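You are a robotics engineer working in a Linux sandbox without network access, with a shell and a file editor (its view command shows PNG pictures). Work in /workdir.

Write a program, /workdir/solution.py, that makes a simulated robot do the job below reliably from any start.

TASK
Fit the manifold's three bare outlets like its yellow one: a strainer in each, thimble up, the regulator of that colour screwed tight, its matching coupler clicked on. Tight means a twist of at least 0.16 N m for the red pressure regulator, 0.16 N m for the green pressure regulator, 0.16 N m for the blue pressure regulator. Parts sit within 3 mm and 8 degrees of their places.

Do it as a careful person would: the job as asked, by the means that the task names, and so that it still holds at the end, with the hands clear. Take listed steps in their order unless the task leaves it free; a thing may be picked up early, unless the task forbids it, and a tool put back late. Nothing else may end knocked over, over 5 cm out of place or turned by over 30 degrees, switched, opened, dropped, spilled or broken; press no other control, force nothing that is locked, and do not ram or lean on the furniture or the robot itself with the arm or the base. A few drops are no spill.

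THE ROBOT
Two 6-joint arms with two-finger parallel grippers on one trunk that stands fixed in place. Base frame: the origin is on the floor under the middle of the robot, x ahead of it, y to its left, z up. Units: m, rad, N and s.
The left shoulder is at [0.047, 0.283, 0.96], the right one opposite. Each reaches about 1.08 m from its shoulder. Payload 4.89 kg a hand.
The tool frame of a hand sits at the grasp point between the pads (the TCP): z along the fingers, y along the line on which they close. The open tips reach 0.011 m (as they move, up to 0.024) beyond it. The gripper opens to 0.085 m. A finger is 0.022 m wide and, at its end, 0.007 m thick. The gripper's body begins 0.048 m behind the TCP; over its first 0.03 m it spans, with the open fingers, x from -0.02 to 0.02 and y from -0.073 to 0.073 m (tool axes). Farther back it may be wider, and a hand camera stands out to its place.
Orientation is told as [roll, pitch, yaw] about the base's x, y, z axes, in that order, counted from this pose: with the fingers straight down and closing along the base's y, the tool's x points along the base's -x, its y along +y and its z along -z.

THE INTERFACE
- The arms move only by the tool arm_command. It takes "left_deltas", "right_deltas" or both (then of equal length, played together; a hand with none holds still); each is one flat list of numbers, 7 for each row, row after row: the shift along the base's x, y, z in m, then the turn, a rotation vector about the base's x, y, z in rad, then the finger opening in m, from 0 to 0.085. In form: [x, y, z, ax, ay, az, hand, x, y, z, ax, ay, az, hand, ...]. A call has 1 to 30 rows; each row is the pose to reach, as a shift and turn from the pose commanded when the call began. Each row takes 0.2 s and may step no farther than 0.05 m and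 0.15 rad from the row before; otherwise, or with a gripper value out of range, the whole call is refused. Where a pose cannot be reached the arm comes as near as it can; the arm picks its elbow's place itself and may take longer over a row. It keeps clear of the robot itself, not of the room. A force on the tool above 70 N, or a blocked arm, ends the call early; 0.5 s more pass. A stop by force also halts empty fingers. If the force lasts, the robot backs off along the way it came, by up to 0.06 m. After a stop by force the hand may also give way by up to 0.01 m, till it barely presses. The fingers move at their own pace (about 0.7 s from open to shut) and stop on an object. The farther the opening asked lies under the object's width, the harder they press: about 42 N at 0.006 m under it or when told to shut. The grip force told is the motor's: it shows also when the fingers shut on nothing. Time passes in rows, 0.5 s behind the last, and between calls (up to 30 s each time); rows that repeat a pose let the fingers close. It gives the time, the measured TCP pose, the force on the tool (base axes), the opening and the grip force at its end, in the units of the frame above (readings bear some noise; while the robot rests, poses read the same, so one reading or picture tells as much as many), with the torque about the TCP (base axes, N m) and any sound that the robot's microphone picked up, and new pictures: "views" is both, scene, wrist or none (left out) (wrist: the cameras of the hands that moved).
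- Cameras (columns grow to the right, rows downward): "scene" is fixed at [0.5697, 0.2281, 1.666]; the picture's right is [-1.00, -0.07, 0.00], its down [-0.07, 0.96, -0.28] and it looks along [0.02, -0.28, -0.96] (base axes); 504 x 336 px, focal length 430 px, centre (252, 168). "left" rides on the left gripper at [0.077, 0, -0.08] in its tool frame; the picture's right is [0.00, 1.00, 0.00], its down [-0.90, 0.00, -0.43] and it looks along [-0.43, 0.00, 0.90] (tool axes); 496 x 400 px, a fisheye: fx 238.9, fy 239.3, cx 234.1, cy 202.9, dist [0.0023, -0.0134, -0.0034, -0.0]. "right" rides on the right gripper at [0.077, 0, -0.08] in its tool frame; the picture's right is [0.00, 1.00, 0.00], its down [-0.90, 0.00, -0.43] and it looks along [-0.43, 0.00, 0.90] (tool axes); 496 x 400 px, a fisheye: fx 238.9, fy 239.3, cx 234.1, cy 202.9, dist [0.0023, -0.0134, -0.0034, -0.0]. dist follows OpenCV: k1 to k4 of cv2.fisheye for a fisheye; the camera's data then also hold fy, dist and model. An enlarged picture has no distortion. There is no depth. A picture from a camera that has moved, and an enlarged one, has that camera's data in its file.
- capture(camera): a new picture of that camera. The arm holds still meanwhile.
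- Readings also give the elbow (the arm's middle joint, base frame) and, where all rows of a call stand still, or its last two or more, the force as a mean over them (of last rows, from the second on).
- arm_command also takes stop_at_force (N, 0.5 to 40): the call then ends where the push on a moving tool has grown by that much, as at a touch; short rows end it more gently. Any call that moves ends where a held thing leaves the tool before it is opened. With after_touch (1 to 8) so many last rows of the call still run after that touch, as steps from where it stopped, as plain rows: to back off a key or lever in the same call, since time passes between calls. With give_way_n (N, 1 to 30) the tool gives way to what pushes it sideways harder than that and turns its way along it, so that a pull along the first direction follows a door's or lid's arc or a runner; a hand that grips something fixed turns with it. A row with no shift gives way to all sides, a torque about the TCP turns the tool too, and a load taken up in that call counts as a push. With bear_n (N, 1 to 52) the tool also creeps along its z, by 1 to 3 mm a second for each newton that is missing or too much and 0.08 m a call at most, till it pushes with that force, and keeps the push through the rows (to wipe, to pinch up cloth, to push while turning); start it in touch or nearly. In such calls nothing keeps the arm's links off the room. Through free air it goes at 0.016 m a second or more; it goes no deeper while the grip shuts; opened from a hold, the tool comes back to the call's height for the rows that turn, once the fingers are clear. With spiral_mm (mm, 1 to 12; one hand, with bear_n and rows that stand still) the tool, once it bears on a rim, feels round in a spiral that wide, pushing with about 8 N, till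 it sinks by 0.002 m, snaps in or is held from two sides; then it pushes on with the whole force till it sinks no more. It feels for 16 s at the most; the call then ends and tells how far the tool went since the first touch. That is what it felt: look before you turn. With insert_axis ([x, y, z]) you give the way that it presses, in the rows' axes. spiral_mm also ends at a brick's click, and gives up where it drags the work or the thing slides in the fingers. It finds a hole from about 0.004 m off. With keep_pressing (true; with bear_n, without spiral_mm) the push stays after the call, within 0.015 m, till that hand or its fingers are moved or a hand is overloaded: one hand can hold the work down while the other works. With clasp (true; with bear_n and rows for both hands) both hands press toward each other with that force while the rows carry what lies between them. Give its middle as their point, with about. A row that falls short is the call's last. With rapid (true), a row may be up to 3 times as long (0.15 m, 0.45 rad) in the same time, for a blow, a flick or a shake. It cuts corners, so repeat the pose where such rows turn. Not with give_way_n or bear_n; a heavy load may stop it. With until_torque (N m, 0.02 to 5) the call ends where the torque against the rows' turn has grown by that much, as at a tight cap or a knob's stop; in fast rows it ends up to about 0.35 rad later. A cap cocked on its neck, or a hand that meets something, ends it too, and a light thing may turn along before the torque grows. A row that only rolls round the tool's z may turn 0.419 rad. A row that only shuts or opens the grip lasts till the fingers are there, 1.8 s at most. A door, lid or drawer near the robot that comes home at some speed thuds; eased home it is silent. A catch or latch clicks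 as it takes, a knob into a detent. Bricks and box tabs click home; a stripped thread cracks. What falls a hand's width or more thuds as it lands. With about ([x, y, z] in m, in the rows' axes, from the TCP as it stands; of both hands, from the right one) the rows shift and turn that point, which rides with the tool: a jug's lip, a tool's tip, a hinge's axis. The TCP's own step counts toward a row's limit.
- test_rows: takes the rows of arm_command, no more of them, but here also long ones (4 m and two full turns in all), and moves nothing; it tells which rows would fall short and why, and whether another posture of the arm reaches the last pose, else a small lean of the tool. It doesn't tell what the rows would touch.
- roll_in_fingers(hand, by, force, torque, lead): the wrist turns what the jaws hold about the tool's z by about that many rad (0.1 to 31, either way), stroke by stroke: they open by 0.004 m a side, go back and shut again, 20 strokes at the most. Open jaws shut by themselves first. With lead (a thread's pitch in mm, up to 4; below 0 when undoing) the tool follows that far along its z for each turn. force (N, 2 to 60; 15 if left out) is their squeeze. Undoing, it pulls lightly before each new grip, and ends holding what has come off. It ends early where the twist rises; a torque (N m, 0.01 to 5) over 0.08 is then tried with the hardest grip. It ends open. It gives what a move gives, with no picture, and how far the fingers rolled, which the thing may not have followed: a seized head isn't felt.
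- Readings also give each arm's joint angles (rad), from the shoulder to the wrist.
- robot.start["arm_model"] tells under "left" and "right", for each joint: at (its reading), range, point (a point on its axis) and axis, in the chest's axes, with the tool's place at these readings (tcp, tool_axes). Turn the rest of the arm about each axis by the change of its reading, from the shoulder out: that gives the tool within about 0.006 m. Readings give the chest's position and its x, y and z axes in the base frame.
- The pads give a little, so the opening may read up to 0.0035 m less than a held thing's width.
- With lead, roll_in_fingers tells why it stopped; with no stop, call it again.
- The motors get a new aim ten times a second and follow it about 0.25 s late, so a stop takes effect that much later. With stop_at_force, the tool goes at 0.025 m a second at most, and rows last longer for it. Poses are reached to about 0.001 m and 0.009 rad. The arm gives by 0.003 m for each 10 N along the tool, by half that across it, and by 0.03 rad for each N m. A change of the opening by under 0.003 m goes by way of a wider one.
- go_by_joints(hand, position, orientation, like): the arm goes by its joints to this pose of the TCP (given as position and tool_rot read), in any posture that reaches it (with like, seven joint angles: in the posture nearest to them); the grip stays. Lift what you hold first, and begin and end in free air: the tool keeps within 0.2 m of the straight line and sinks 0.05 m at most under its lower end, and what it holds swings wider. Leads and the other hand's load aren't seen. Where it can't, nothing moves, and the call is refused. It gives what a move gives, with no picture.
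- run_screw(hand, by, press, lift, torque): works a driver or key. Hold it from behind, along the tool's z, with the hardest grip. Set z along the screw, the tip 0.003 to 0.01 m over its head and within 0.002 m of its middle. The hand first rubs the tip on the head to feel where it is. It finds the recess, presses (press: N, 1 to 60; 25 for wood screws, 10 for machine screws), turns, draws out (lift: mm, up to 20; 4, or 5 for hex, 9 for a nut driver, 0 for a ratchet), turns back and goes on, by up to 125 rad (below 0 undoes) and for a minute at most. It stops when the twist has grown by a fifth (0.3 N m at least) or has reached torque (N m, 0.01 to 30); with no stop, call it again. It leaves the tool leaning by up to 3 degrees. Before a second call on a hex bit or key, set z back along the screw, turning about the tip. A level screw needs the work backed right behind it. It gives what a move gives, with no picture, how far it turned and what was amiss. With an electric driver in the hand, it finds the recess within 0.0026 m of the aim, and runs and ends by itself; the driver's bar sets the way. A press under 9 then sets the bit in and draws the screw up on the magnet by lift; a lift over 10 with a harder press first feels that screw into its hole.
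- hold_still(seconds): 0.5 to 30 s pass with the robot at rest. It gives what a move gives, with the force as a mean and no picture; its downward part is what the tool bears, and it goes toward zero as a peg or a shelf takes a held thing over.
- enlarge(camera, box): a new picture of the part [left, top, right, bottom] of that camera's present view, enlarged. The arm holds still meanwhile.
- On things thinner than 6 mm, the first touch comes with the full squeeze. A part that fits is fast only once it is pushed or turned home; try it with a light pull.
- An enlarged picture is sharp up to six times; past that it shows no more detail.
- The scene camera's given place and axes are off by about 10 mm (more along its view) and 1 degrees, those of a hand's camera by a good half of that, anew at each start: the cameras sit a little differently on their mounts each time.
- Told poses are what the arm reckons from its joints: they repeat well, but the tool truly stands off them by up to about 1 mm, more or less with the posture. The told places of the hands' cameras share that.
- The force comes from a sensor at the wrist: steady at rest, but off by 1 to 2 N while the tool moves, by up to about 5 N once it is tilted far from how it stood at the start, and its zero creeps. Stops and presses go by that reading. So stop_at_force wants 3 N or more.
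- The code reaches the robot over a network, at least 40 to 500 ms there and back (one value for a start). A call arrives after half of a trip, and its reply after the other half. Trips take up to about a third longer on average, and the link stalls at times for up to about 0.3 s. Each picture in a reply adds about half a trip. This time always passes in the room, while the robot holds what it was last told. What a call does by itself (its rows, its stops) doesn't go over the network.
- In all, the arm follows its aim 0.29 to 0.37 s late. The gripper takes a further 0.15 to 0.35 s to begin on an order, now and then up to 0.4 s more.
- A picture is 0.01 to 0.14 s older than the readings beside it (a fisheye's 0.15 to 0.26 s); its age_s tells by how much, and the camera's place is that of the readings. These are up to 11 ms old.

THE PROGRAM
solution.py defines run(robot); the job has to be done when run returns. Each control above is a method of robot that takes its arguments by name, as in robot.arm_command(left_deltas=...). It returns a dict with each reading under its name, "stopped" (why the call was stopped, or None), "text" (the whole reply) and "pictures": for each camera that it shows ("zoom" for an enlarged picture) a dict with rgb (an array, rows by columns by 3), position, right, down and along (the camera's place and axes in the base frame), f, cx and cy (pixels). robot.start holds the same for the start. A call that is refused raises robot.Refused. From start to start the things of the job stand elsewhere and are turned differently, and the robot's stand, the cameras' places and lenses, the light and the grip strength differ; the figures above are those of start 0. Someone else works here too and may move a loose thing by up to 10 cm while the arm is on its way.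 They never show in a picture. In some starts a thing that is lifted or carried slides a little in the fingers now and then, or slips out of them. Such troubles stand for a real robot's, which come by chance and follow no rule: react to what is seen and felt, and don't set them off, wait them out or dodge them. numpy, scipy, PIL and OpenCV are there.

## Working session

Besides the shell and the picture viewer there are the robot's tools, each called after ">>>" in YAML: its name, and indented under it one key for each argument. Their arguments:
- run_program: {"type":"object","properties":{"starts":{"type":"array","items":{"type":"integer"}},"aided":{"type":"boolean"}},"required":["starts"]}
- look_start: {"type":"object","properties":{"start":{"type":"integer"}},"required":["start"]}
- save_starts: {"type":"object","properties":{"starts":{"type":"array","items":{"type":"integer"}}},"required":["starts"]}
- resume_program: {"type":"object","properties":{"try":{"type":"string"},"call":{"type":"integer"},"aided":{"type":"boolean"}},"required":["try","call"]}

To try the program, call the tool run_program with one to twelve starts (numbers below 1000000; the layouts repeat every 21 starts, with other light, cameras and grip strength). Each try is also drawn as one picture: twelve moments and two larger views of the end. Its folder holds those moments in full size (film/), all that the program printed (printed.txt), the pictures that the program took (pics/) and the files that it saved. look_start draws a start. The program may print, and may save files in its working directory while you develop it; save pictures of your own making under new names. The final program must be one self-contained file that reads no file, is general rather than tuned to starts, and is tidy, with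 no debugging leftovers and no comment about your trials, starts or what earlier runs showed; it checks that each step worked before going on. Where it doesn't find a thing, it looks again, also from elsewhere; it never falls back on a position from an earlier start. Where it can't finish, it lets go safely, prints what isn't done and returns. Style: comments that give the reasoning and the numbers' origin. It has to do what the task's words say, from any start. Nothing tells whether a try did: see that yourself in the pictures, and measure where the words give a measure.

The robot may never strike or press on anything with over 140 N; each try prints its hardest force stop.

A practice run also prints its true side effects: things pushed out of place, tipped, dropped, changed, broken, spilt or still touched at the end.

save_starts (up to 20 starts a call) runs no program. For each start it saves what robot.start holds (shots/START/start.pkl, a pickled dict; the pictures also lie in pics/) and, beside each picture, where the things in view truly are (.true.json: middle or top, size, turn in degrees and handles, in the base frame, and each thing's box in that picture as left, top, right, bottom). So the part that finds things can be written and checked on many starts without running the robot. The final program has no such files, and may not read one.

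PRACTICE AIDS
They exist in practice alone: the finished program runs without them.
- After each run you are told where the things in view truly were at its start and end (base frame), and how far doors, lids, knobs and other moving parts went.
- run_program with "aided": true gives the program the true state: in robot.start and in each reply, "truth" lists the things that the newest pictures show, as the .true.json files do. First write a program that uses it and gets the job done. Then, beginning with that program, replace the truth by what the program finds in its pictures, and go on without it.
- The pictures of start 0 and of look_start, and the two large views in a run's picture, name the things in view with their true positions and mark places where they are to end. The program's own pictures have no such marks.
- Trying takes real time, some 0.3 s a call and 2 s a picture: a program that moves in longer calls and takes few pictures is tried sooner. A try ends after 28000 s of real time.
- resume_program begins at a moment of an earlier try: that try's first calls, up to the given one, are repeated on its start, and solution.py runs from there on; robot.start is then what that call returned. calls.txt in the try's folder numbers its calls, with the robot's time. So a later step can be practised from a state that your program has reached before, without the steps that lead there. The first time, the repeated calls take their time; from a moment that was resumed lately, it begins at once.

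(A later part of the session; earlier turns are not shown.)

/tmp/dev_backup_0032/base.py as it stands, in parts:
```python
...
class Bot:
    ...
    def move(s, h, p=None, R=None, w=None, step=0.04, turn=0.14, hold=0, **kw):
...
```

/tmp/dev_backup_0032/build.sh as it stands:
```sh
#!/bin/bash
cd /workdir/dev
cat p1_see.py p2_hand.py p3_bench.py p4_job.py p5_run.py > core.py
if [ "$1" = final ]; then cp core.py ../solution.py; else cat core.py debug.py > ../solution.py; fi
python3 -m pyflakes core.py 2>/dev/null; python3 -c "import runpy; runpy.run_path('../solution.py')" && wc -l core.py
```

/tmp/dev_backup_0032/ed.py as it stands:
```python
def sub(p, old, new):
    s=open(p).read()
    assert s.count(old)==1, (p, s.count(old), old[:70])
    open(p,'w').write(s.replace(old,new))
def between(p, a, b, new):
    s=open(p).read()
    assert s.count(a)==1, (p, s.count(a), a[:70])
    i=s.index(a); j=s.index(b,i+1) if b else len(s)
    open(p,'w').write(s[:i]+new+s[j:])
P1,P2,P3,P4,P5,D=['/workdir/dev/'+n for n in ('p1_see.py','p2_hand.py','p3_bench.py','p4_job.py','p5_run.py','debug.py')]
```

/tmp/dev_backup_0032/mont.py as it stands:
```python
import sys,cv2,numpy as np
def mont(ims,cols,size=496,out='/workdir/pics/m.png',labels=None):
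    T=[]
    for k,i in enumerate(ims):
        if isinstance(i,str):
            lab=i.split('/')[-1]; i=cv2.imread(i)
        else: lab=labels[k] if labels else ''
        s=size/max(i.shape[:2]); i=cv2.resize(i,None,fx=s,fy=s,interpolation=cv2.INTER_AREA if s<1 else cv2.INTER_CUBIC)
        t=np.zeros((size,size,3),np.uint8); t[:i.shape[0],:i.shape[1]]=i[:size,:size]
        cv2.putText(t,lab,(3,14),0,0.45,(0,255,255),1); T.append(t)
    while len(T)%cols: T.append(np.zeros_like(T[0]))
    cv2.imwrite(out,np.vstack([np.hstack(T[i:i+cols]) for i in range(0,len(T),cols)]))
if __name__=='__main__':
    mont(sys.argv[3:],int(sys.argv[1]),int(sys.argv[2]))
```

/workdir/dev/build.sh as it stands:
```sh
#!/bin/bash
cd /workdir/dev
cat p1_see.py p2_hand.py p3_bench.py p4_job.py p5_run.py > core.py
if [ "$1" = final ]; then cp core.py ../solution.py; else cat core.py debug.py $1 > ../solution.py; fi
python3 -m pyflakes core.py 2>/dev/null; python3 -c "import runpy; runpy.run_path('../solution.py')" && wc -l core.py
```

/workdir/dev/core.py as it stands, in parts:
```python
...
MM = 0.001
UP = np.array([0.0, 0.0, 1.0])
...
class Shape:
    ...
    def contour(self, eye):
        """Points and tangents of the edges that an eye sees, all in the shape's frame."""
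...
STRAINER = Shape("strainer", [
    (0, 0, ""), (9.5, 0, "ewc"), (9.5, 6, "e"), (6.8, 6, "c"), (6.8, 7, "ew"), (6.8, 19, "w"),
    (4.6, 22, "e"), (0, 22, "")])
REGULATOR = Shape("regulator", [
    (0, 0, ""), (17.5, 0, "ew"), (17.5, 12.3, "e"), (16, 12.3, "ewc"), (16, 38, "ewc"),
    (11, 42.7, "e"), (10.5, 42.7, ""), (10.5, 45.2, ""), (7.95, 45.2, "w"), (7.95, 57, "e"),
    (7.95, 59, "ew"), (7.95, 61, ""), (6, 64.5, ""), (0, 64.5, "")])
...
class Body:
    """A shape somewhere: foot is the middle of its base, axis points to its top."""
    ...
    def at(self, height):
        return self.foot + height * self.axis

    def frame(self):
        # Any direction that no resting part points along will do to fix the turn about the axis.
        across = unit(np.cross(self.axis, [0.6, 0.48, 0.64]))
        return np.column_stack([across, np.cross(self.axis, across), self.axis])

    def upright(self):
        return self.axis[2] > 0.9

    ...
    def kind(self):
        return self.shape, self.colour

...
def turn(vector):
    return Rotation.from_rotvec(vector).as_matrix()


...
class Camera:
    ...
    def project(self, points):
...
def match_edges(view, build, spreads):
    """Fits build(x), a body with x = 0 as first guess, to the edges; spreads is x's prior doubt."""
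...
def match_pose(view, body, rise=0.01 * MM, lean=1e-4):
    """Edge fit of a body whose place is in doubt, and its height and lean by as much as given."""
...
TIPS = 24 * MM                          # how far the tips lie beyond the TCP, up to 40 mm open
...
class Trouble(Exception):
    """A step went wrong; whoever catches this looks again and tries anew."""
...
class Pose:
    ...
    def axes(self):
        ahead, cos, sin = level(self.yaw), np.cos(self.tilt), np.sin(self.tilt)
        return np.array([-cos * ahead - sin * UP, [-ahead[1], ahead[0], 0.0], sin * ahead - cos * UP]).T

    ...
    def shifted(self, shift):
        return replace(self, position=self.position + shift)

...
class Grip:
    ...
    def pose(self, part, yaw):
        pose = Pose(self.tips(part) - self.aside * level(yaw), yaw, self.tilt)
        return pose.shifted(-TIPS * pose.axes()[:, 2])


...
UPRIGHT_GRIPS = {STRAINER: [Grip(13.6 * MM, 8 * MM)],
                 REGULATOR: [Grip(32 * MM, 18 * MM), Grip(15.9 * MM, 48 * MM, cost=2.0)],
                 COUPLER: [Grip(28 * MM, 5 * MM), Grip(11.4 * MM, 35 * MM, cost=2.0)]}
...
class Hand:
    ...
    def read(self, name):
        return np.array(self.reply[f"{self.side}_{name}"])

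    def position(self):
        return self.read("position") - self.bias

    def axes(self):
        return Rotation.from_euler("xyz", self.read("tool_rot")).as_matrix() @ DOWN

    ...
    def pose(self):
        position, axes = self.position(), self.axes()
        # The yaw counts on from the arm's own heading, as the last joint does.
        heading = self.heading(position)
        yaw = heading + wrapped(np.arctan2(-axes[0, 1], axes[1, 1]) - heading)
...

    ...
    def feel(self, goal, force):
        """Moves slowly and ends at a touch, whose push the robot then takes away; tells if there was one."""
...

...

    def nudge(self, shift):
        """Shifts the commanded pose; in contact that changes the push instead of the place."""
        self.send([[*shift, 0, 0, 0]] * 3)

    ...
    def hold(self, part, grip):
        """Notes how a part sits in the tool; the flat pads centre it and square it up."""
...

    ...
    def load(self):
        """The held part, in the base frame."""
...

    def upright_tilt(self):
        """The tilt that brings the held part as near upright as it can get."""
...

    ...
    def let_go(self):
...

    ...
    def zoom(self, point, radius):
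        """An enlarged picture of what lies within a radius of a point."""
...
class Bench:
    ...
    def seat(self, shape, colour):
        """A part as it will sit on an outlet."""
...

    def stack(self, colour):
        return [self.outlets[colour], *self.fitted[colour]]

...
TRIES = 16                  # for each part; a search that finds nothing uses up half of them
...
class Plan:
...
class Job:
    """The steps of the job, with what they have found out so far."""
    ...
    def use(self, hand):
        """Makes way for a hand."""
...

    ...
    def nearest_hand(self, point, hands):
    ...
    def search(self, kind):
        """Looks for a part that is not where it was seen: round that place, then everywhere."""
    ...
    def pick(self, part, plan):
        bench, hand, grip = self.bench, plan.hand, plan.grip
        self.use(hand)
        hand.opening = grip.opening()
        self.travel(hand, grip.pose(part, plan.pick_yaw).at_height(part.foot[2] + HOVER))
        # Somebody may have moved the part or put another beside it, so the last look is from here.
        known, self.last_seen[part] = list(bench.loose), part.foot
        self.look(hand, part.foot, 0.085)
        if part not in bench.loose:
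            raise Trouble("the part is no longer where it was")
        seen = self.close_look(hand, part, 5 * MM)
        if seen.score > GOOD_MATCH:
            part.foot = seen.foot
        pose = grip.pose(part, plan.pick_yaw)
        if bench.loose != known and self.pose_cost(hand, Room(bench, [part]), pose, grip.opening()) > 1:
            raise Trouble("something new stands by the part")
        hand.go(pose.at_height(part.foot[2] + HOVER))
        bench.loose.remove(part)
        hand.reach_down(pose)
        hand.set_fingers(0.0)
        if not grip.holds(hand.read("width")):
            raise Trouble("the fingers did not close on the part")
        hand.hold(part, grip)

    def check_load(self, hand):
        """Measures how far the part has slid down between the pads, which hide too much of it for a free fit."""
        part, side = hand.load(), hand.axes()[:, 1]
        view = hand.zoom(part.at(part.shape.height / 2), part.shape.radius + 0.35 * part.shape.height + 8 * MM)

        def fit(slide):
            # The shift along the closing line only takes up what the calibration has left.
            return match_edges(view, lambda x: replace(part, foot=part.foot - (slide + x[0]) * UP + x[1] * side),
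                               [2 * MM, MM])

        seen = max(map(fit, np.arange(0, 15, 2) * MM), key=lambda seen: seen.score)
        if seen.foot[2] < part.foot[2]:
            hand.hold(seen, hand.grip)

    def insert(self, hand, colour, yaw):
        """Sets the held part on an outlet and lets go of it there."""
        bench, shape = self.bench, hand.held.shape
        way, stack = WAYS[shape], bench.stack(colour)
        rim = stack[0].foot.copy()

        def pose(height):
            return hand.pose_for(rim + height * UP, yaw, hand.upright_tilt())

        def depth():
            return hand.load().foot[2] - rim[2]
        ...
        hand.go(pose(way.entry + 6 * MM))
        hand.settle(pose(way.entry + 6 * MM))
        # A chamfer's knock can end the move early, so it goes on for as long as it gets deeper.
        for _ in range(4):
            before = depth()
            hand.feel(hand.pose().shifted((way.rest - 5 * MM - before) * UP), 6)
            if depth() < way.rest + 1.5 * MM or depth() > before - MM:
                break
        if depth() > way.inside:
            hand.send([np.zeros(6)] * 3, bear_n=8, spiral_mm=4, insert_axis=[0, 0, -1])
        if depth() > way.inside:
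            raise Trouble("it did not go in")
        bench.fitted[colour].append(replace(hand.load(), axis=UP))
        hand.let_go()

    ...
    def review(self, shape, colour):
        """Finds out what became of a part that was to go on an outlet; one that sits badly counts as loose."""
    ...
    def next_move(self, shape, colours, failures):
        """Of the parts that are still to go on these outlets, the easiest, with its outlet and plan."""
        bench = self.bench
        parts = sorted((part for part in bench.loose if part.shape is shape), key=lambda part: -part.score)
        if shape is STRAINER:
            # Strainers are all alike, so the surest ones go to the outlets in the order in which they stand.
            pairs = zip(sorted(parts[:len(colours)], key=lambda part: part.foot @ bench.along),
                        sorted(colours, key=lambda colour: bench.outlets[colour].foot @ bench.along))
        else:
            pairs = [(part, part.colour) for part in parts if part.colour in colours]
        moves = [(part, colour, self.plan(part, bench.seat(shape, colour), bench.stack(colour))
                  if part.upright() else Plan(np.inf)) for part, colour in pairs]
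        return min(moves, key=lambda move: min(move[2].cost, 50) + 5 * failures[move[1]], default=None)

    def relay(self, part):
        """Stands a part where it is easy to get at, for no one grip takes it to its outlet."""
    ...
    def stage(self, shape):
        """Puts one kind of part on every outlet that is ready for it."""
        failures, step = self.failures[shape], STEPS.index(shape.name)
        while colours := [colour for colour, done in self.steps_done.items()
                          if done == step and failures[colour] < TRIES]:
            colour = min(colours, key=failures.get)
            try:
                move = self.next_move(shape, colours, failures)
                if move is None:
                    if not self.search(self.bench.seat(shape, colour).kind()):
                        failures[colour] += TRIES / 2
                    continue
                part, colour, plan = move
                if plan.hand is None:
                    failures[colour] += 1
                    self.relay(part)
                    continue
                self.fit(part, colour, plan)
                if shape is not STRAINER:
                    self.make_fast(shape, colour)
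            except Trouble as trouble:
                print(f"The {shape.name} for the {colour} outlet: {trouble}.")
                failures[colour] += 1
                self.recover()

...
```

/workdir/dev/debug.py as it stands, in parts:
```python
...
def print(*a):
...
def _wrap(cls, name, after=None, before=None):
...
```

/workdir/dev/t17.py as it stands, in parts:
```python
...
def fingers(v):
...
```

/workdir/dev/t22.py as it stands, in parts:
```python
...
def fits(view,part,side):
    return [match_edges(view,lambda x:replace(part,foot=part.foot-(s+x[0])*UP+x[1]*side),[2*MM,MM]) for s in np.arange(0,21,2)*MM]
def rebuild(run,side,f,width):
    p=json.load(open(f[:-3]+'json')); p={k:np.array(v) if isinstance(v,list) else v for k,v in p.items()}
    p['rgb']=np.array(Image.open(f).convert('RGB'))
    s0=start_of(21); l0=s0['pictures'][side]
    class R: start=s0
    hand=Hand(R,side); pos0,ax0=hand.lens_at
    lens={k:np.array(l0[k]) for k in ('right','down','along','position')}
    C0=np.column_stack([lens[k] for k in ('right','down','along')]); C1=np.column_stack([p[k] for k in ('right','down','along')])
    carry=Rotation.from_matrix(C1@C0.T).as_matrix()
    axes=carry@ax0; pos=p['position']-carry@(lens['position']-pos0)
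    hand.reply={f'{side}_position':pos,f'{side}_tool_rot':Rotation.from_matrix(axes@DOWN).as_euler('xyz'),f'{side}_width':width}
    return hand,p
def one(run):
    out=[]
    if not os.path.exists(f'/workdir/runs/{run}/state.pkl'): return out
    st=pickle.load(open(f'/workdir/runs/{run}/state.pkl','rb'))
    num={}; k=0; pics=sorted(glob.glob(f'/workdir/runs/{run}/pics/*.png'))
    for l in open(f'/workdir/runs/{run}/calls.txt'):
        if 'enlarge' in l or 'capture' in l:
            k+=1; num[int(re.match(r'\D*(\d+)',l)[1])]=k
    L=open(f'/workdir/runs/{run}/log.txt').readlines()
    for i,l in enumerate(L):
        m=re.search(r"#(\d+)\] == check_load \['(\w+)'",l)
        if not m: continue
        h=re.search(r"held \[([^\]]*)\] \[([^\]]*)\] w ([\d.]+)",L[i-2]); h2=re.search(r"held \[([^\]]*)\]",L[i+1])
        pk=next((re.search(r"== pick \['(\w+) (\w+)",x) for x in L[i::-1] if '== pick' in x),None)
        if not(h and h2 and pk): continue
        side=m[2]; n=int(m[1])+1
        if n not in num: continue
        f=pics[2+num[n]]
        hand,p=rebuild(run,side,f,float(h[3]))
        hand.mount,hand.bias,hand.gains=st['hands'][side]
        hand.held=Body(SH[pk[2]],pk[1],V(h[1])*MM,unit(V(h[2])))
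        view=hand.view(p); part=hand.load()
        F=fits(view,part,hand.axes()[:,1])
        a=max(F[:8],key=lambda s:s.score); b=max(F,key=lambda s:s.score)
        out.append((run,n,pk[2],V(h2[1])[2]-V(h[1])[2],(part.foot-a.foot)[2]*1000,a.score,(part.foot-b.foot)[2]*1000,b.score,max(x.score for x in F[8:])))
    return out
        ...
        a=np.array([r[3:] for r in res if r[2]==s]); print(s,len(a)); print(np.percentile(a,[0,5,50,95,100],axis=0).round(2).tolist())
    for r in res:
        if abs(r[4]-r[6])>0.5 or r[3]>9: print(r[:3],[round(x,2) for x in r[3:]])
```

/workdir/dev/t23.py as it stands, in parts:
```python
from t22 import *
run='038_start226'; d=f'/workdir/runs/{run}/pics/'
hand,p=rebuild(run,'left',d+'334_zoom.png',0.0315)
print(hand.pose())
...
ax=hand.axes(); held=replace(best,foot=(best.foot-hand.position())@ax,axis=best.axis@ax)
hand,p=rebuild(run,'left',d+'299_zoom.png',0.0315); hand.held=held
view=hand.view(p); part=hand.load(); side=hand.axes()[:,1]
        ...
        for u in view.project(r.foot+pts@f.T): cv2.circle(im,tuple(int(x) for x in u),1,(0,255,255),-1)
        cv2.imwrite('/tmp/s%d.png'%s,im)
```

View /workdir/pics/m.png

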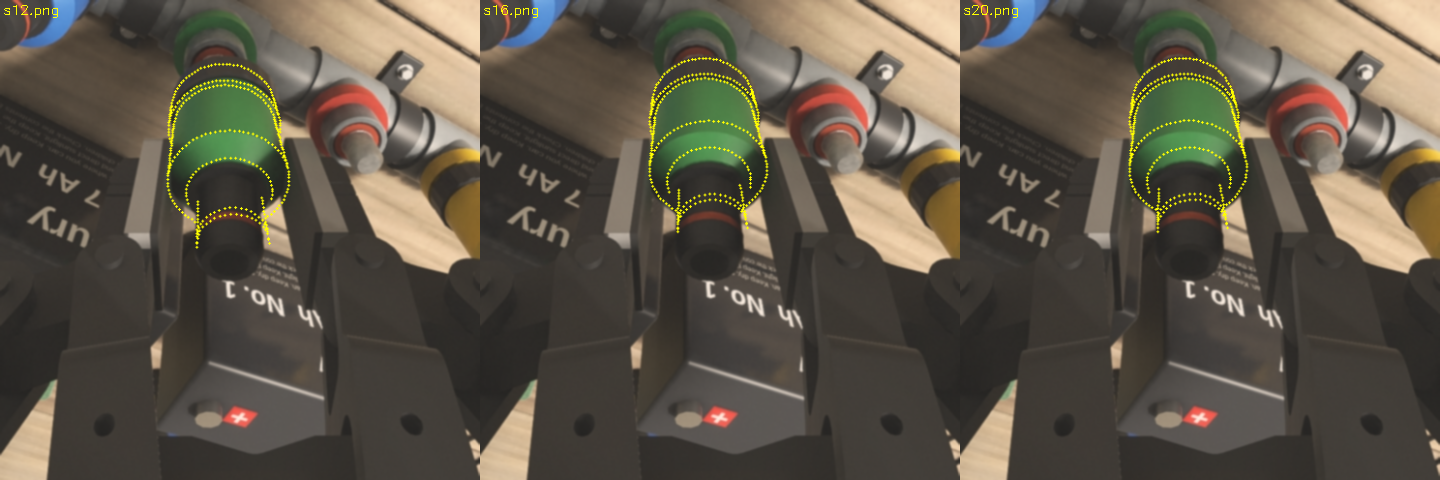

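```bash
cd /workdir/dev; cat > t24.py <<'EOF'
from t22 import *
run='038_start226'; d=f'/workdir/runs/{run}/pics/'
hand,p=rebuild(run,'left',d+'334_zoom.png',0.0315)
g=UPRIGHT_GRIPS[REGULATOR][0]
hand.held=Body(REGULATOR,'green',np.array([0,0,TIPS+g.height]),np.array([0,0,-1.0]))
view=hand.view(p); part=hand.load()
cands=[match_pose(view,replace(part,foot=part.foot+np.array([x,y,z])*MM),rise=3*MM,lean=0.02) for x in (-6,-3,0,3,6) for y in (-6,-3,0,3,6) for z in (-4,0,4)]
best=max(cands,key=lambda s:s.score)
ax=hand.axes(); held=replace(best,foot=(best.foot-hand.position())@ax,axis=best.axis@ax)
hand,p=rebuild(run,'left',d+'299_zoom.png',0.0315); hand.held=held
view=hand.view(p); part=hand.load(); side=hand.axes()[:,1]; ahead=hand.axes()[:,0]
res=[]
for s in np.arange(0,21,3):
  for t in np.arange(-0.45,0.46,0.075):
    def build(x):
        R=turn(side*(t+x[2])); piv=part.at(28*MM)
        foot=part.foot-(s*MM+x[0])*UP
        return replace(part,foot=piv+R@(foot-piv)+x[1]*side+x[3]*ahead,axis=R@part.axis)
    r=match_edges(view,build,[2*MM,MM,0.05,MM]); res.append((r.score,s,t,r))
res.sort(key=lambda x:-x[0])
for k,(sc,s,t,r) in enumerate(res[:8]):
    print(round(sc,2),s,round(t,2),((r.foot-part.foot)@hand.axes()*1000).round(1),'lean',round(float(np.degrees(np.arcsin(r.axis@ahead))),1))
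    im=np.clip(view.rgb,0,255).astype(np.uint8)[:,:,::-1].copy(); f=r.frame(); pts,_=r.shape.contour((view.eye-r.foot)@f)
    for u in view.project(r.foot+pts@f.T): cv2.circle(im,tuple(int(x) for x in u),1,(0,255,255),-1)
    cv2.imwrite('/tmp/s%d.png'%k,im)
EOF
python3 t24.py; cd /tmp; python3 /workdir/dev/mont.py 2 500 s0.png s3.png
```

```text
0.62 12 0.08 [ 2.6  0.3 14.4] lean -5.2
0.61 18 0.0 [ 2.6  0.4 14.4] lean -5.1
0.6 15 0.0 [ 2.7  0.4 14.1] lean -4.9
0.58 15 0.08 [ 2.7  0.4 14.1] lean -4.8
0.55 12 0.15 [ 2.8  0.4 14.3] lean -5.4
0.51 18 0.08 [ 2.4  0.4 14. ] lean -3.3
0.49 9 0.15 [ 1.7  0.2 17.5] lean -9.6
0.48 12 0.0 [ 0.2 -0.1 18.1] lean -6.0
```

View /workdir/pics/m.png

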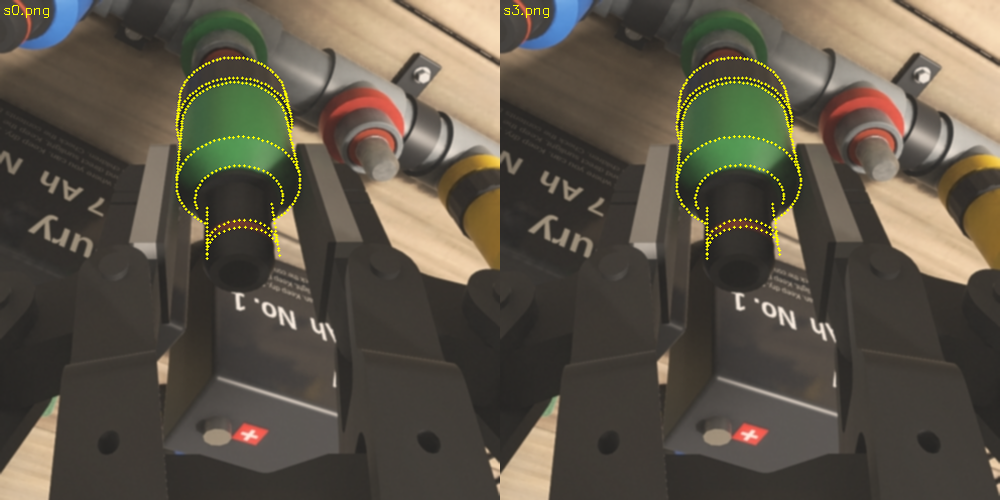

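```bash
cd /workdir/dev; grep -l "regulator does not sit true\|coupler does not sit true" ../runs/0[23]*/printed.txt | tr '\n' ' '; echo; grep -c "did not go in" ../runs/0[23]*/printed.txt | grep -v ":0" | tr '\n' ' '; echo
python3 - <<'EOF'
s=open('/workdir/dev/t22.py').read()
a=s.index("        F=fits(view"); b=s.index("    return out\nif __name__")
s=s[:a]+'''        if run=='028_start52': continue
        import time
        t0=time.process_time()
        a=max(fits2(view,hand,part,[0],1e-4),key=lambda s:s.score); t1=time.process_time()
        b=max(fits2(view,hand,part,[-0.12,0,0.12],0.05),key=lambda s:s.score); t2=time.process_time()
        lean=np.degrees((b.axis-part.axis)@hand.axes()[:,0])
        out.append((run,n,pk[2],(part.foot-a.foot)[2]*1000,a.score,(part.foot-b.foot)[2]*1000,b.score,lean,(b.foot-a.foot)@hand.axes()[:,0]*1000,t1-t0,t2-t1))
'''+s[b:]
s=s.replace("def rebuild",'''def fits2(view,hand,part,swings,doubt):
    _,side,along=hand.axes().T; tips=hand.position()+TIPS*along
    def fit(slide,swing):
        def build(x):
            spin=turn((swing+x[2])*side)
            foot=part.foot-(slide+x[0])*UP+x[1]*side
            return replace(part,foot=tips+spin@(foot-tips),axis=spin@part.axis)
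        return match_edges(view,build,[2*MM,MM,doubt])
    return [fit(s,w) for s in np.arange(0,0.2*part.shape.height+8*MM,2*MM) for w in swings]
def rebuild''')
s=s[:s.index("    for r in res:\n        if abs")]+'''    pickle.dump(res,open('t25.pkl','wb'))
    for r in res:
        if r[6]>r[4]+0.1 or r[3]>5 or r[5]>6: print(*r[:3],*['%.2f'%x for x in r[3:9]])
'''
open('/workdir/dev/t25.py','w').write(s)
EOF
time python3 t25.py
```

```text
../runs/024_start6/printed.txt:1 ../runs/024_start8/printed.txt:9 ../runs/026_start28/printed.txt:1 ../runs/026_start33/printed.txt:1 ../runs/038_start226/printed.txt:1 
654
strainer 227
[[-2.4, 0.39, -2.29, 0.59, -5.15, -1.96, 0.1, 0.32], [-1.14, 0.57, -1.77, 0.64, -0.87, -1.18, 0.11, 0.34], [-0.33, 0.69, -0.64, 0.74, 1.72, -0.24, 0.13, 0.41], [0.81, 0.81, 0.48, 0.84, 7.27, 0.09, 0.17, 0.51], [6.83, 0.86, 1.92, 0.93, 9.65, 0.86, 0.18, 0.56]]
regulator 216
[[-1.44, 0.4, -1.62, 0.42, -2.1, -1.77, 0.2, 0.64], [-0.58, 0.44, -1.23, 0.55, -0.07, -0.82, 0.22, 0.69], [0.15, 0.6, -0.27, 0.69, 0.77, -0.28, 0.26, 0.8], [1.32, 0.8, 0.71, 0.81, 2.1, 0.03, 0.34, 1.02], [12.72, 0.87, 13.25, 0.87, 4.01, 0.68, 0.39, 1.14]]
coupler 211
[[-1.41, 0.41, -3.69, 0.49, -4.3, -1.04, 0.15, 0.45], [-0.66, 0.48, -1.48, 0.56, -2.93, -0.27, 0.16, 0.51], [0.22, 0.61, -0.32, 0.67, 0.47, -0.04, 0.19, 0.59], [1.25, 0.84, 2.12, 0.87, 2.86, 0.51, 0.25, 0.74], [3.4, 0.87, 3.71, 0.93, 3.66, 0.87, 0.29, 0.8]]
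027_start36 120 regulator 0.36 0.51 -0.52 0.62 1.63 -0.50
027_start36 187 regulator 1.30 0.52 0.65 0.66 1.12 -0.36
027_start40 87 strainer -1.84 0.78 -2.08 0.91 0.67 -0.07
027_start40 127 regulator 0.66 0.47 -0.32 0.59 1.89 -0.58
027_start42 304 coupler 0.77 0.56 2.00 0.67 -2.07 0.25
027_start42 325 coupler 0.68 0.52 2.35 0.63 -3.33 0.44
027_start42 346 coupler 0.70 0.50 -0.91 0.61 3.15 -0.45
027_start43 85 strainer -1.21 0.75 -1.84 0.85 3.11 -0.34
027_start44 81 strainer 0.19 0.60 -0.45 0.81 7.35 -1.40
027_start44 248 regulator 0.63 0.48 -0.33 0.66 2.04 -0.75
027_start44 539 coupler 0.56 0.46 1.64 0.57 -2.39 0.48
027_start44 565 coupler 0.98 0.49 1.67 0.60 -2.30 0.49
027_start46 113 regulator 0.41 0.59 -0.12 0.74 0.79 -0.24
027_start46 379 coupler 0.53 0.56 -0.84 0.68 1.99 -0.07
027_start47 242 regulator -0.75 0.52 -1.09 0.65 1.41 -0.41
027_start47 349 coupler 0.73 0.53 -0.92 0.64 2.56 -0.22
027_start48 115 regulator -0.03 0.47 -1.18 0.60 1.65 -0.49
027_start48 174 regulator -0.08 0.48 -1.10 0.62 1.60 -0.48
027_start49 105 strainer -0.06 0.62 -0.93 0.74 2.66 -0.35
027_start49 121 regulator 0.78 0.54 -0.06 0.64 1.40 -0.44
027_start49 244 regulator -0.30 0.58 0.24 0.82 1.25 -1.03
027_start49 300 coupler 0.59 0.51 -1.03 0.63 2.63 -0.21
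028_start41 111 regulator 0.55 0.48 -0.17 0.62 1.37 -0.43
028_start41 170 regulator 1.00 0.54 0.27 0.66 1.18 -0.39
028_start41 238 regulator 0.94 0.55 0.32 0.69 1.17 -0.37
028_start41 298 coupler 0.67 0.54 -0.95 0.67 2.07 -0.15
028_start41 346 coupler 0.10 0.69 0.51 0.83 1.32 -0.82
028_start50 103 strainer -0.39 0.53 -1.34 0.66 3.45 -0.53
028_start50 120 regulator 2.14 0.41 0.75 0.56 2.01 -0.66
028_start50 182 regulator -0.48 0.60 -1.01 0.73 1.08 -0.47
028_start50 317 coupler 0.81 0.52 -1.03 0.63 2.75 -0.19
028_start51 67 strainer 0.38 0.64 -0.17 0.79 3.17 -0.46
028_start51 82 strainer 0.72 0.58 0.08 0.76 4.58 -0.62
028_start53 70 strainer -1.08 0.65 -1.68 0.76 2.27 -0.27
028_start55 362 coupler -0.32 0.79 -0.34 0.93 0.75 -0.45
028_start56 82 strainer -0.19 0.66 -1.02 0.76 7.05 -1.12
028_start57 67 strainer 0.62 0.56 0.18 0.70 2.82 -0.39
028_start57 81 strainer 0.44 0.62 -0.25 0.72 4.54 -0.66
028_start57 114 regulator 0.47 0.49 -0.87 0.61 1.38 -0.42
028_start57 181 regulator 0.92 0.48 0.15 0.60 1.35 -0.43
028_start57 366 coupler 3.40 0.45 3.71 0.59 -4.16 0.87
028_start58 69 strainer -0.96 0.62 -1.18 0.72 0.71 -0.08
028_start58 170 regulator 12.11 0.40 11.32 0.42 1.65 -0.83
028_start59 120 regulator -0.43 0.42 -1.52 0.62 1.78 -0.52
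028_start59 177 regulator 1.95 0.60 1.20 0.71 1.17 -0.39
028_start59 236 regulator 0.68 0.49 -0.41 0.60 1.59 -0.48
028_start59 289 coupler 0.76 0.53 -0.85 0.64 2.62 -0.19
028_start59 336 coupler 0.04 0.56 0.57 0.88 1.46 -0.93
028_start60 66 strainer -1.21 0.67 -0.98 0.79 -0.78 0.10
028_start60 176 regulator -0.25 0.60 -0.67 0.71 0.67 -0.19
028_start60 236 regulator -0.08 0.63 -0.56 0.73 0.73 -0.22
029_start62 110 strainer 0.05 0.76 -0.44 0.86 2.26 -0.31
029_start62 188 strainer -0.09 0.62 -0.67 0.81 1.83 -0.24
029_start62 284 regulator 0.42 0.50 -0.51 0.65 1.53 -0.48
029_start63 153 regulator 0.80 0.55 -0.21 0.67 1.56 -0.50
029_start63 323 regulator 0.35 0.49 -0.49 0.63 1.63 -0.50
029_start63 495 coupler 1.20 0.56 -0.27 0.67 2.96 -0.49
029_start65 90 strainer 0.11 0.63 -0.66 0.78 8.26 -1.54
029_start65 110 strainer -0.41 0.67 -0.61 0.80 1.80 -0.41
029_start65 180 regulator 0.52 0.41 -0.71 0.56 2.72 -1.34
029_start65 386 regulator 0.44 0.45 -0.61 0.62 2.16 -0.83
029_start66 149 strainer 6.83 0.43 0.82 0.65 6.22 -1.39
029_start66 298 regulator -0.16 0.53 -0.85 0.66 1.24 -0.33
029_start67 264 regulator 0.85 0.50 0.17 0.64 1.30 -0.41
029_start67 402 coupler 0.93 0.53 -0.64 0.67 2.30 -0.18
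029_start68 190 regulator 1.54 0.54 0.77 0.65 0.99 -0.27
030_start61 597 coupler 0.69 0.53 -0.90 0.65 2.35 -0.17
030_start62 216 regulator 0.37 0.51 -0.53 0.64 1.65 -0.50
030_start62 273 regulator 0.88 0.48 0.06 0.65 1.46 -0.46
030_start62 445 coupler -0.30 0.58 -0.55 0.74 1.23 -0.25
030_start63 95 strainer -0.03 0.60 -0.27 0.74 1.23 -0.21
030_start63 151 regulator 1.09 0.54 0.45 0.65 1.23 -0.39
030_start63 207 regulator 0.83 0.49 0.02 0.64 1.43 -0.46
030_start63 469 coupler 0.96 0.54 2.16 0.67 -2.43 0.50
030_start65 105 strainer -0.34 0.57 -0.86 0.82 8.35 -1.57
030_start65 150 regulator -0.48 0.47 -0.09 0.61 3.53 -1.14
030_start65 431 regulator 0.60 0.48 -0.29 0.62 1.78 -0.68
030_start65 605 coupler 0.48 0.46 1.65 0.65 -2.79 0.65
030_start66 83 strainer -1.00 0.55 -1.56 0.72 3.75 -0.38
030_start66 255 regulator -0.87 0.51 -1.59 0.66 1.30 -0.34
030_start67 258 regulator 0.32 0.48 -0.82 0.63 1.62 -0.48
030_start67 375 coupler 0.48 0.51 -1.27 0.67 2.49 -0.16
030_start68 100 strainer -0.42 0.66 -0.69 0.77 1.37 -0.23
030_start68 135 regulator 12.72 0.47 13.25 0.49 0.91 -0.50
030_start68 202 regulator 1.40 0.54 0.70 0.65 1.01 -0.28
030_start68 407 coupler 1.62 0.64 2.44 0.76 -1.80 0.23
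030_start69 335 regulator 1.47 0.57 0.73 0.71 1.37 -0.47
030_start69 532 strainer 1.01 0.67 0.45 0.83 4.18 -0.77
030_start70 104 strainer -0.33 0.67 -1.21 0.77 6.78 -0.82
030_start70 139 strainer 0.12 0.69 -0.44 0.87 1.72 -0.24
030_start70 194 regulator -0.00 0.50 -0.79 0.61 1.57 -0.57
030_start70 268 regulator 0.35 0.47 -0.68 0.64 1.60 -0.50
030_start70 355 regulator 0.28 0.43 -0.79 0.62 1.71 -0.52
030_start70 411 coupler 0.42 0.52 -0.95 0.66 2.18 -0.16
030_start71 184 regulator -0.26 0.44 -1.48 0.60 1.84 -0.55
030_start71 445 coupler 0.18 0.50 1.86 0.64 -2.97 0.35
030_start72 82 strainer -0.74 0.65 -1.28 0.75 1.74 -0.20
030_start72 209 regulator -0.39 0.63 -0.97 0.76 1.00 -0.38
030_start72 495 coupler -1.41 0.41 -3.69 0.58 3.01 -0.08
030_start73 255 regulator 0.08 0.62 -0.41 0.75 0.82 -0.32
030_start73 471 coupler 0.50 0.51 -1.29 0.62 2.90 -0.20
033_start77 67 strainer -0.14 0.67 -1.01 0.78 6.11 -0.70
033_start77 378 coupler -0.21 0.67 -0.55 0.79 0.87 -0.12
033_start78 66 strainer -0.23 0.66 -1.03 0.77 4.97 -0.59
033_start78 126 regulator 0.27 0.49 -0.87 0.60 1.72 -0.50
033_start78 210 regulator 11.98 0.47 11.60 0.60 1.99 -1.11
033_start78 309 regulator 0.16 0.47 -0.90 0.60 1.71 -0.51
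033_start79 67 strainer -0.68 0.77 -0.93 0.90 0.78 -0.09
033_start79 82 strainer -1.03 0.74 -1.46 0.93 1.47 -0.17
033_start80 120 regulator 0.35 0.46 -0.76 0.58 1.72 -0.51
033_start80 185 regulator 0.64 0.41 -0.55 0.59 1.61 -0.50
033_start80 245 regulator 0.07 0.43 -0.96 0.59 1.74 -0.53
033_start80 348 coupler -0.43 0.55 0.01 0.83 1.71 -1.04
033_start81 111 regulator 8.33 0.48 6.64 0.64 4.01 -1.77
033_start81 234 regulator 0.02 0.44 -1.19 0.55 1.88 -0.57
033_start82 115 regulator 0.88 0.53 0.07 0.71 1.28 -0.40
033_start82 168 regulator 1.28 0.54 0.45 0.69 1.46 -0.58
033_start83 66 strainer 0.73 0.56 0.29 0.67 5.60 -0.85
033_start83 81 strainer 0.75 0.60 0.05 0.79 4.61 -0.66
033_start83 114 regulator -0.25 0.51 -0.11 0.65 1.69 -0.54
033_start83 168 regulator 0.95 0.40 -0.11 0.61 1.61 -0.50
033_start83 235 regulator 0.52 0.50 -0.38 0.60 1.56 -0.48
033_start83 294 coupler 0.78 0.52 -1.00 0.64 2.87 -0.24
033_start83 341 coupler 0.52 0.48 2.30 0.59 -3.02 0.38
033_start84 80 strainer -1.24 0.39 -0.99 0.66 3.72 -0.46
033_start84 288 coupler 1.20 0.53 -0.51 0.66 2.78 -0.21
033_start84 312 coupler 0.73 0.52 -0.82 0.67 2.22 -0.16
033_start85 66 strainer 0.16 0.55 -0.71 0.75 5.72 -0.71
033_start86 67 strainer -0.38 0.57 -0.49 0.74 0.67 -0.11
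033_start86 101 strainer -0.75 0.60 -1.08 0.71 5.58 -1.14
033_start86 199 regulator 0.58 0.45 -0.65 0.56 2.55 -1.28
034_start110 227 regulator -0.76 0.52 -1.02 0.63 1.39 -0.42
034_start89 252 regulator -0.62 0.51 -1.02 0.62 1.23 -0.36
034_start90 168 regulator 0.77 0.46 -0.26 0.62 1.60 -0.50
034_start90 229 regulator 0.78 0.51 -0.31 0.64 1.72 -0.56
034_start90 288 coupler 0.82 0.52 -0.74 0.65 2.49 -0.19
034_start91 174 regulator -0.07 0.51 -1.02 0.66 1.36 -0.40
034_start91 238 regulator -1.26 0.50 -0.80 0.74 1.30 -1.04
034_start91 293 coupler -0.48 0.51 -2.24 0.61 2.65 -0.11
034_start91 314 coupler -0.34 0.49 1.62 0.61 -3.16 0.34
034_start92 65 strainer 0.11 0.59 -0.55 0.79 4.20 -0.59
034_start92 81 strainer 0.28 0.53 -0.27 0.66 5.12 -0.78
034_start92 112 regulator 0.65 0.49 -0.28 0.62 1.63 -0.51
034_start92 250 regulator 0.56 0.47 -0.42 0.57 1.88 -0.73
034_start92 377 coupler 1.18 0.53 1.94 0.63 -2.30 0.40
034_start93 80 strainer -0.51 0.58 -1.48 0.71 5.84 -0.62
034_start93 296 coupler -0.08 0.50 -1.78 0.66 2.66 -0.18
034_start94 115 regulator 0.63 0.50 -0.22 0.64 1.72 -0.54
034_start94 168 regulator 1.06 0.46 0.06 0.61 1.50 -0.45
034_start94 309 coupler 0.63 0.51 -0.89 0.63 2.48 -0.17
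034_start95 66 strainer -0.04 0.69 -0.85 0.81 4.47 -0.56
034_start95 112 regulator 0.84 0.57 0.08 0.70 1.18 -0.38
034_start97 242 regulator -0.21 0.64 -0.75 0.80 0.91 -0.34
034_start98 346 coupler 0.33 0.53 -1.24 0.64 2.86 -0.43
034_start99 67 strainer -0.88 0.56 -1.53 0.71 2.08 -0.22
034_start99 96 strainer -0.74 0.59 -1.49 0.69 2.93 -0.45
034_start99 170 regulator -0.15 0.51 -1.17 0.64 1.75 -0.50
034_start99 317 coupler -0.07 0.50 -1.58 0.62 2.61 -0.18
034_start99 340 coupler -0.08 0.53 -1.41 0.64 2.11 -0.13
036_start111 122 regulator -0.10 0.46 -1.15 0.60 1.58 -0.46
036_start111 194 regulator 0.38 0.51 -0.40 0.66 1.22 -0.39
036_start111 261 regulator -0.39 0.46 -1.24 0.62 1.25 -0.39
036_start111 354 coupler 0.07 0.50 -1.49 0.64 2.44 -0.14
036_start111 379 coupler -0.07 0.50 1.57 0.62 -2.68 0.32
036_start112 82 strainer -0.74 0.59 -1.42 0.73 4.77 -0.58
036_start112 117 regulator -0.08 0.52 -0.84 0.65 1.43 -0.44
036_start112 186 regulator -0.51 0.45 -1.41 0.59 1.35 -0.39
036_start112 252 regulator -0.29 0.56 -0.06 0.73 0.93 -0.78
036_start112 322 coupler 0.44 0.50 -1.34 0.60 2.62 -0.18
036_start112 347 coupler -0.36 0.48 1.49 0.59 -3.14 0.33
036_start113 83 strainer 0.18 0.57 -0.49 0.71 2.01 -0.27
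036_start113 253 regulator 1.13 0.55 0.53 0.68 1.40 -0.56
036_start86 81 strainer -0.18 0.59 -1.10 0.79 9.46 -1.69
036_start86 111 strainer -0.89 0.59 -1.37 0.71 6.50 -1.27
036_start86 432 regulator 0.07 0.44 -1.20 0.61 2.32 -0.86
036_start86 509 coupler 0.46 0.56 1.25 0.66 -2.00 0.45
036_start89 277 regulator 0.61 0.51 -0.28 0.67 1.24 -0.31
036_start92 66 strainer 0.45 0.62 -0.23 0.76 4.02 -0.52
036_start92 95 strainer 0.09 0.68 -0.61 0.79 6.11 -1.06
036_start92 243 regulator 0.51 0.44 -0.68 0.60 1.93 -0.71
036_start92 321 coupler 0.14 0.51 -1.58 0.62 2.43 -0.14
036_start92 342 coupler 0.79 0.52 1.70 0.64 -2.09 0.53
036_start93 80 strainer -0.42 0.61 -1.20 0.76 4.76 -0.54
036_start93 308 coupler -0.04 0.50 -1.82 0.65 2.70 -0.14
036_start95 94 strainer -0.11 0.62 -1.01 0.73 2.41 -0.26
036_start95 110 regulator 0.10 0.51 -0.98 0.64 1.59 -0.47
real	4m54.530s
user	9m0.718s
sys	0m1.018s
```

```bash
cd /workdir/dev; python3 - <<'EOF'
from ed import *
between(P4,'    def check_load(self, hand):','    def insert(self, hand','''    def check_load(self, hand):
        """Measures how the part has moved between the pads, which hide too much of it for a free fit."""
        part, (_, side, along) = hand.load(), hand.axes().T
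        tips, height = hand.position() + TIPS * along, part.shape.height
        view = hand.zoom(part.at(height / 2), part.shape.radius + 0.35 * height + 8 * MM)

        def moved(slide, swing, aside):
            spin, foot = turn(swing * side), part.foot - slide * UP + aside * side
            return replace(part, foot=tips + spin @ (foot - tips), axis=spin @ part.axis)

        def fit(swings, doubt):
            # The slides go on to where the wall leaves the pads; the shift aside is the calibration's error.
            starts = itertools.product(np.arange(0, 8 * MM + 0.2 * height, 2 * MM), swings, [0.0])
            return max((match_edges(view, lambda x: moved(*(start + x)), [2 * MM, doubt, MM]) for start in starts),
                       key=lambda seen: seen.score)

        seen = fit([0.0], 1e-4)
        # A swing about the closing line is told less surely, so it is only tried on a part that has plainly moved.
        if seen.score < 0.4 or seen.foot[2] < part.foot[2] - 4 * MM:
            seen = fit([-0.12, 0.0, 0.12], 0.05)
        if seen.foot[2] < part.foot[2]:
            hand.hold(seen, hand.grip)

''')
sub(P4,'''        if depth() > way.inside:
            raise Trouble("it did not go in")
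''','''        # A part that won't come up again is in, and has only slid in the fingers.
        if depth() > way.inside and hand.lift_off():
            raise Trouble("it did not go in")
''')
sub(P4,'''        hand.hold(part, grip)

    def check_load''','''        hand.hold(part, grip)
        if bench.raised(part) and not hand.lift_off():
            hand.let_go()
            raise Trouble("the part is caught on the outlet")

    def check_load''')
sub(P2,'''    def nudge(self, shift):''','''    def lift_off(self):
        """Draws the held part off an outlet; gives up at 12 N, for then a thread has caught it."""
        return not self.feel(self.pose().shifted(25 * MM * UP), 12)

    def nudge(self, shift):''')
sub(P3,'''    def stack(self, colour):''','''    def raised(self, part):
        """Whether a part is up on an outlet: on the bench no foot is higher than the part is thick."""
        return part.foot[2] > self.height + 2 * part.shape.radius

    def stack(self, colour):''')
sub(P4,'''        moves = [(part, colour, self.plan(part, bench.seat(shape, colour), bench.stack(colour))
                  if part.upright() else Plan(np.inf)) for part, colour in pairs]
        return min(moves, key=lambda move: min(move[2].cost, 50) + 5 * failures[move[1]], default=None)
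''','''        moves = []
        for part, colour in pairs:
            # A regulator that sits badly goes back to the bench first, to bare the strainer under it.
            direct = part.upright() and not (shape is REGULATOR and bench.raised(part))
            plan = self.plan(part, bench.seat(shape, colour), bench.stack(colour)) if direct else Plan(np.inf)
            moves.append((part, colour, plan))
        return min(moves, key=lambda move: min(move[2].cost, 50) + 5 * failures[move[1]], default=None)
''')
sub(P4,'''                if move is None:
                    if not self.search(self.bench.seat(shape, colour).kind()):
                        failures[colour] += TRIES / 2
                    continue
                part, colour, plan = move
                if plan.hand is None:
                    failures[colour] += 1
                    self.relay(part)
                    continue
                self.fit(part, colour, plan)
''','''                if move is not None:
                    part, colour, plan = move
                    if plan.hand is None:
                        failures[colour] += 1
                        self.relay(part)
                        continue
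                    self.fit(part, colour, plan)
                elif self.search(self.bench.seat(shape, colour).kind()):
                    continue
                else:
                    # A part that is nowhere on the bench may be on its outlet after all.
                    failures[colour] += TRIES / 2
                    self.use(self.nearest_hand(self.bench.outlets[colour].foot, self.calibrated))
                    self.review(shape, colour)
''')
EOF
cat > exp_odd.py <<'EOF'

# ---- hooks: misjudged depth, a regulator taken for badly seated, a strainer overlooked
_H = {"load": 0, "true": 0, "lost": 0}
_cl = Job.check_load
def _cl2(self, hand):
    _cl(self, hand)
    if hand.held.shape is REGULATOR:
        _H["load"] += 1
        if _H["load"] == 1:
            p = hand.load(); hand.hold(replace(p, foot=p.foot + 8 * MM * UP), hand.grip); print("HOOK depth")
Job.check_load = _cl2
_rv, _st, _fo = Job.review, Job.sits_true, Job.find_on_outlet
def _rv2(self, shape, colour):
    if shape is REGULATOR and _H["load"] == 3 and not _H["true"]:
        _H["true"] = 1; print("HOOK not true"); Job.sits_true = lambda *a: False
    if shape is STRAINER and not _H["lost"] and sum(self.steps_done.values()) == 2:
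        _H["lost"] = 1; print("HOOK lost")
        self.bench.fitted[colour] = []; raise Trouble("no strainer stands on the outlet")
    try: return _rv(self, shape, colour)
    finally: Job.sits_true = _st
Job.review = _rv2
_wrap(Hand, "lift_off", lambda s, r: print("lift_off", r))
EOF
./build.sh exp_odd.py; awk 'length>120' core.py | wc -l
cat > t26.py <<'EOF'
from t22 import *
run='038_start226'; d=f'/workdir/runs/{run}/pics/'
hand,p=rebuild(run,'left',d+'334_zoom.png',0.0315)
g=UPRIGHT_GRIPS[REGULATOR][0]
hand.held=Body(REGULATOR,'green',np.array([0,0,TIPS+g.height]),np.array([0,0,-1.0]))
view=hand.view(p); part=hand.load()
best=max([match_pose(view,replace(part,foot=part.foot+np.array([x,y,z])*MM),rise=3*MM,lean=0.02) for x in (-6,-3,0,3,6) for y in (-6,-3,0,3,6) for z in (-4,0,4)],key=lambda s:s.score)
shift=best.foot-part.foot
for f in ('334','299'):
    hand,p=rebuild(run,'left',d+f+'_zoom.png',0.0315); hand.grip=g
    hand.held=Body(REGULATOR,'green',np.array([0,0,TIPS+g.height]),np.array([0,0,-1.0]))
    p['position']=p['position']-shift
    hand.zoom=lambda *a:hand.view(p)
    Job.check_load(None,hand); print(f,hand.held.foot*1000,np.degrees(hand.upright_tilt()),hand.held.score)
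EOF
python3 t26.py
```

```text
1722 core.py
0
334 [ 0.   0.  42.5] -1.153016728458952e-05 0.7303370786516854
299 [ 2.7  0.  56.2] 4.731033112331768 0.5169230769230769
```

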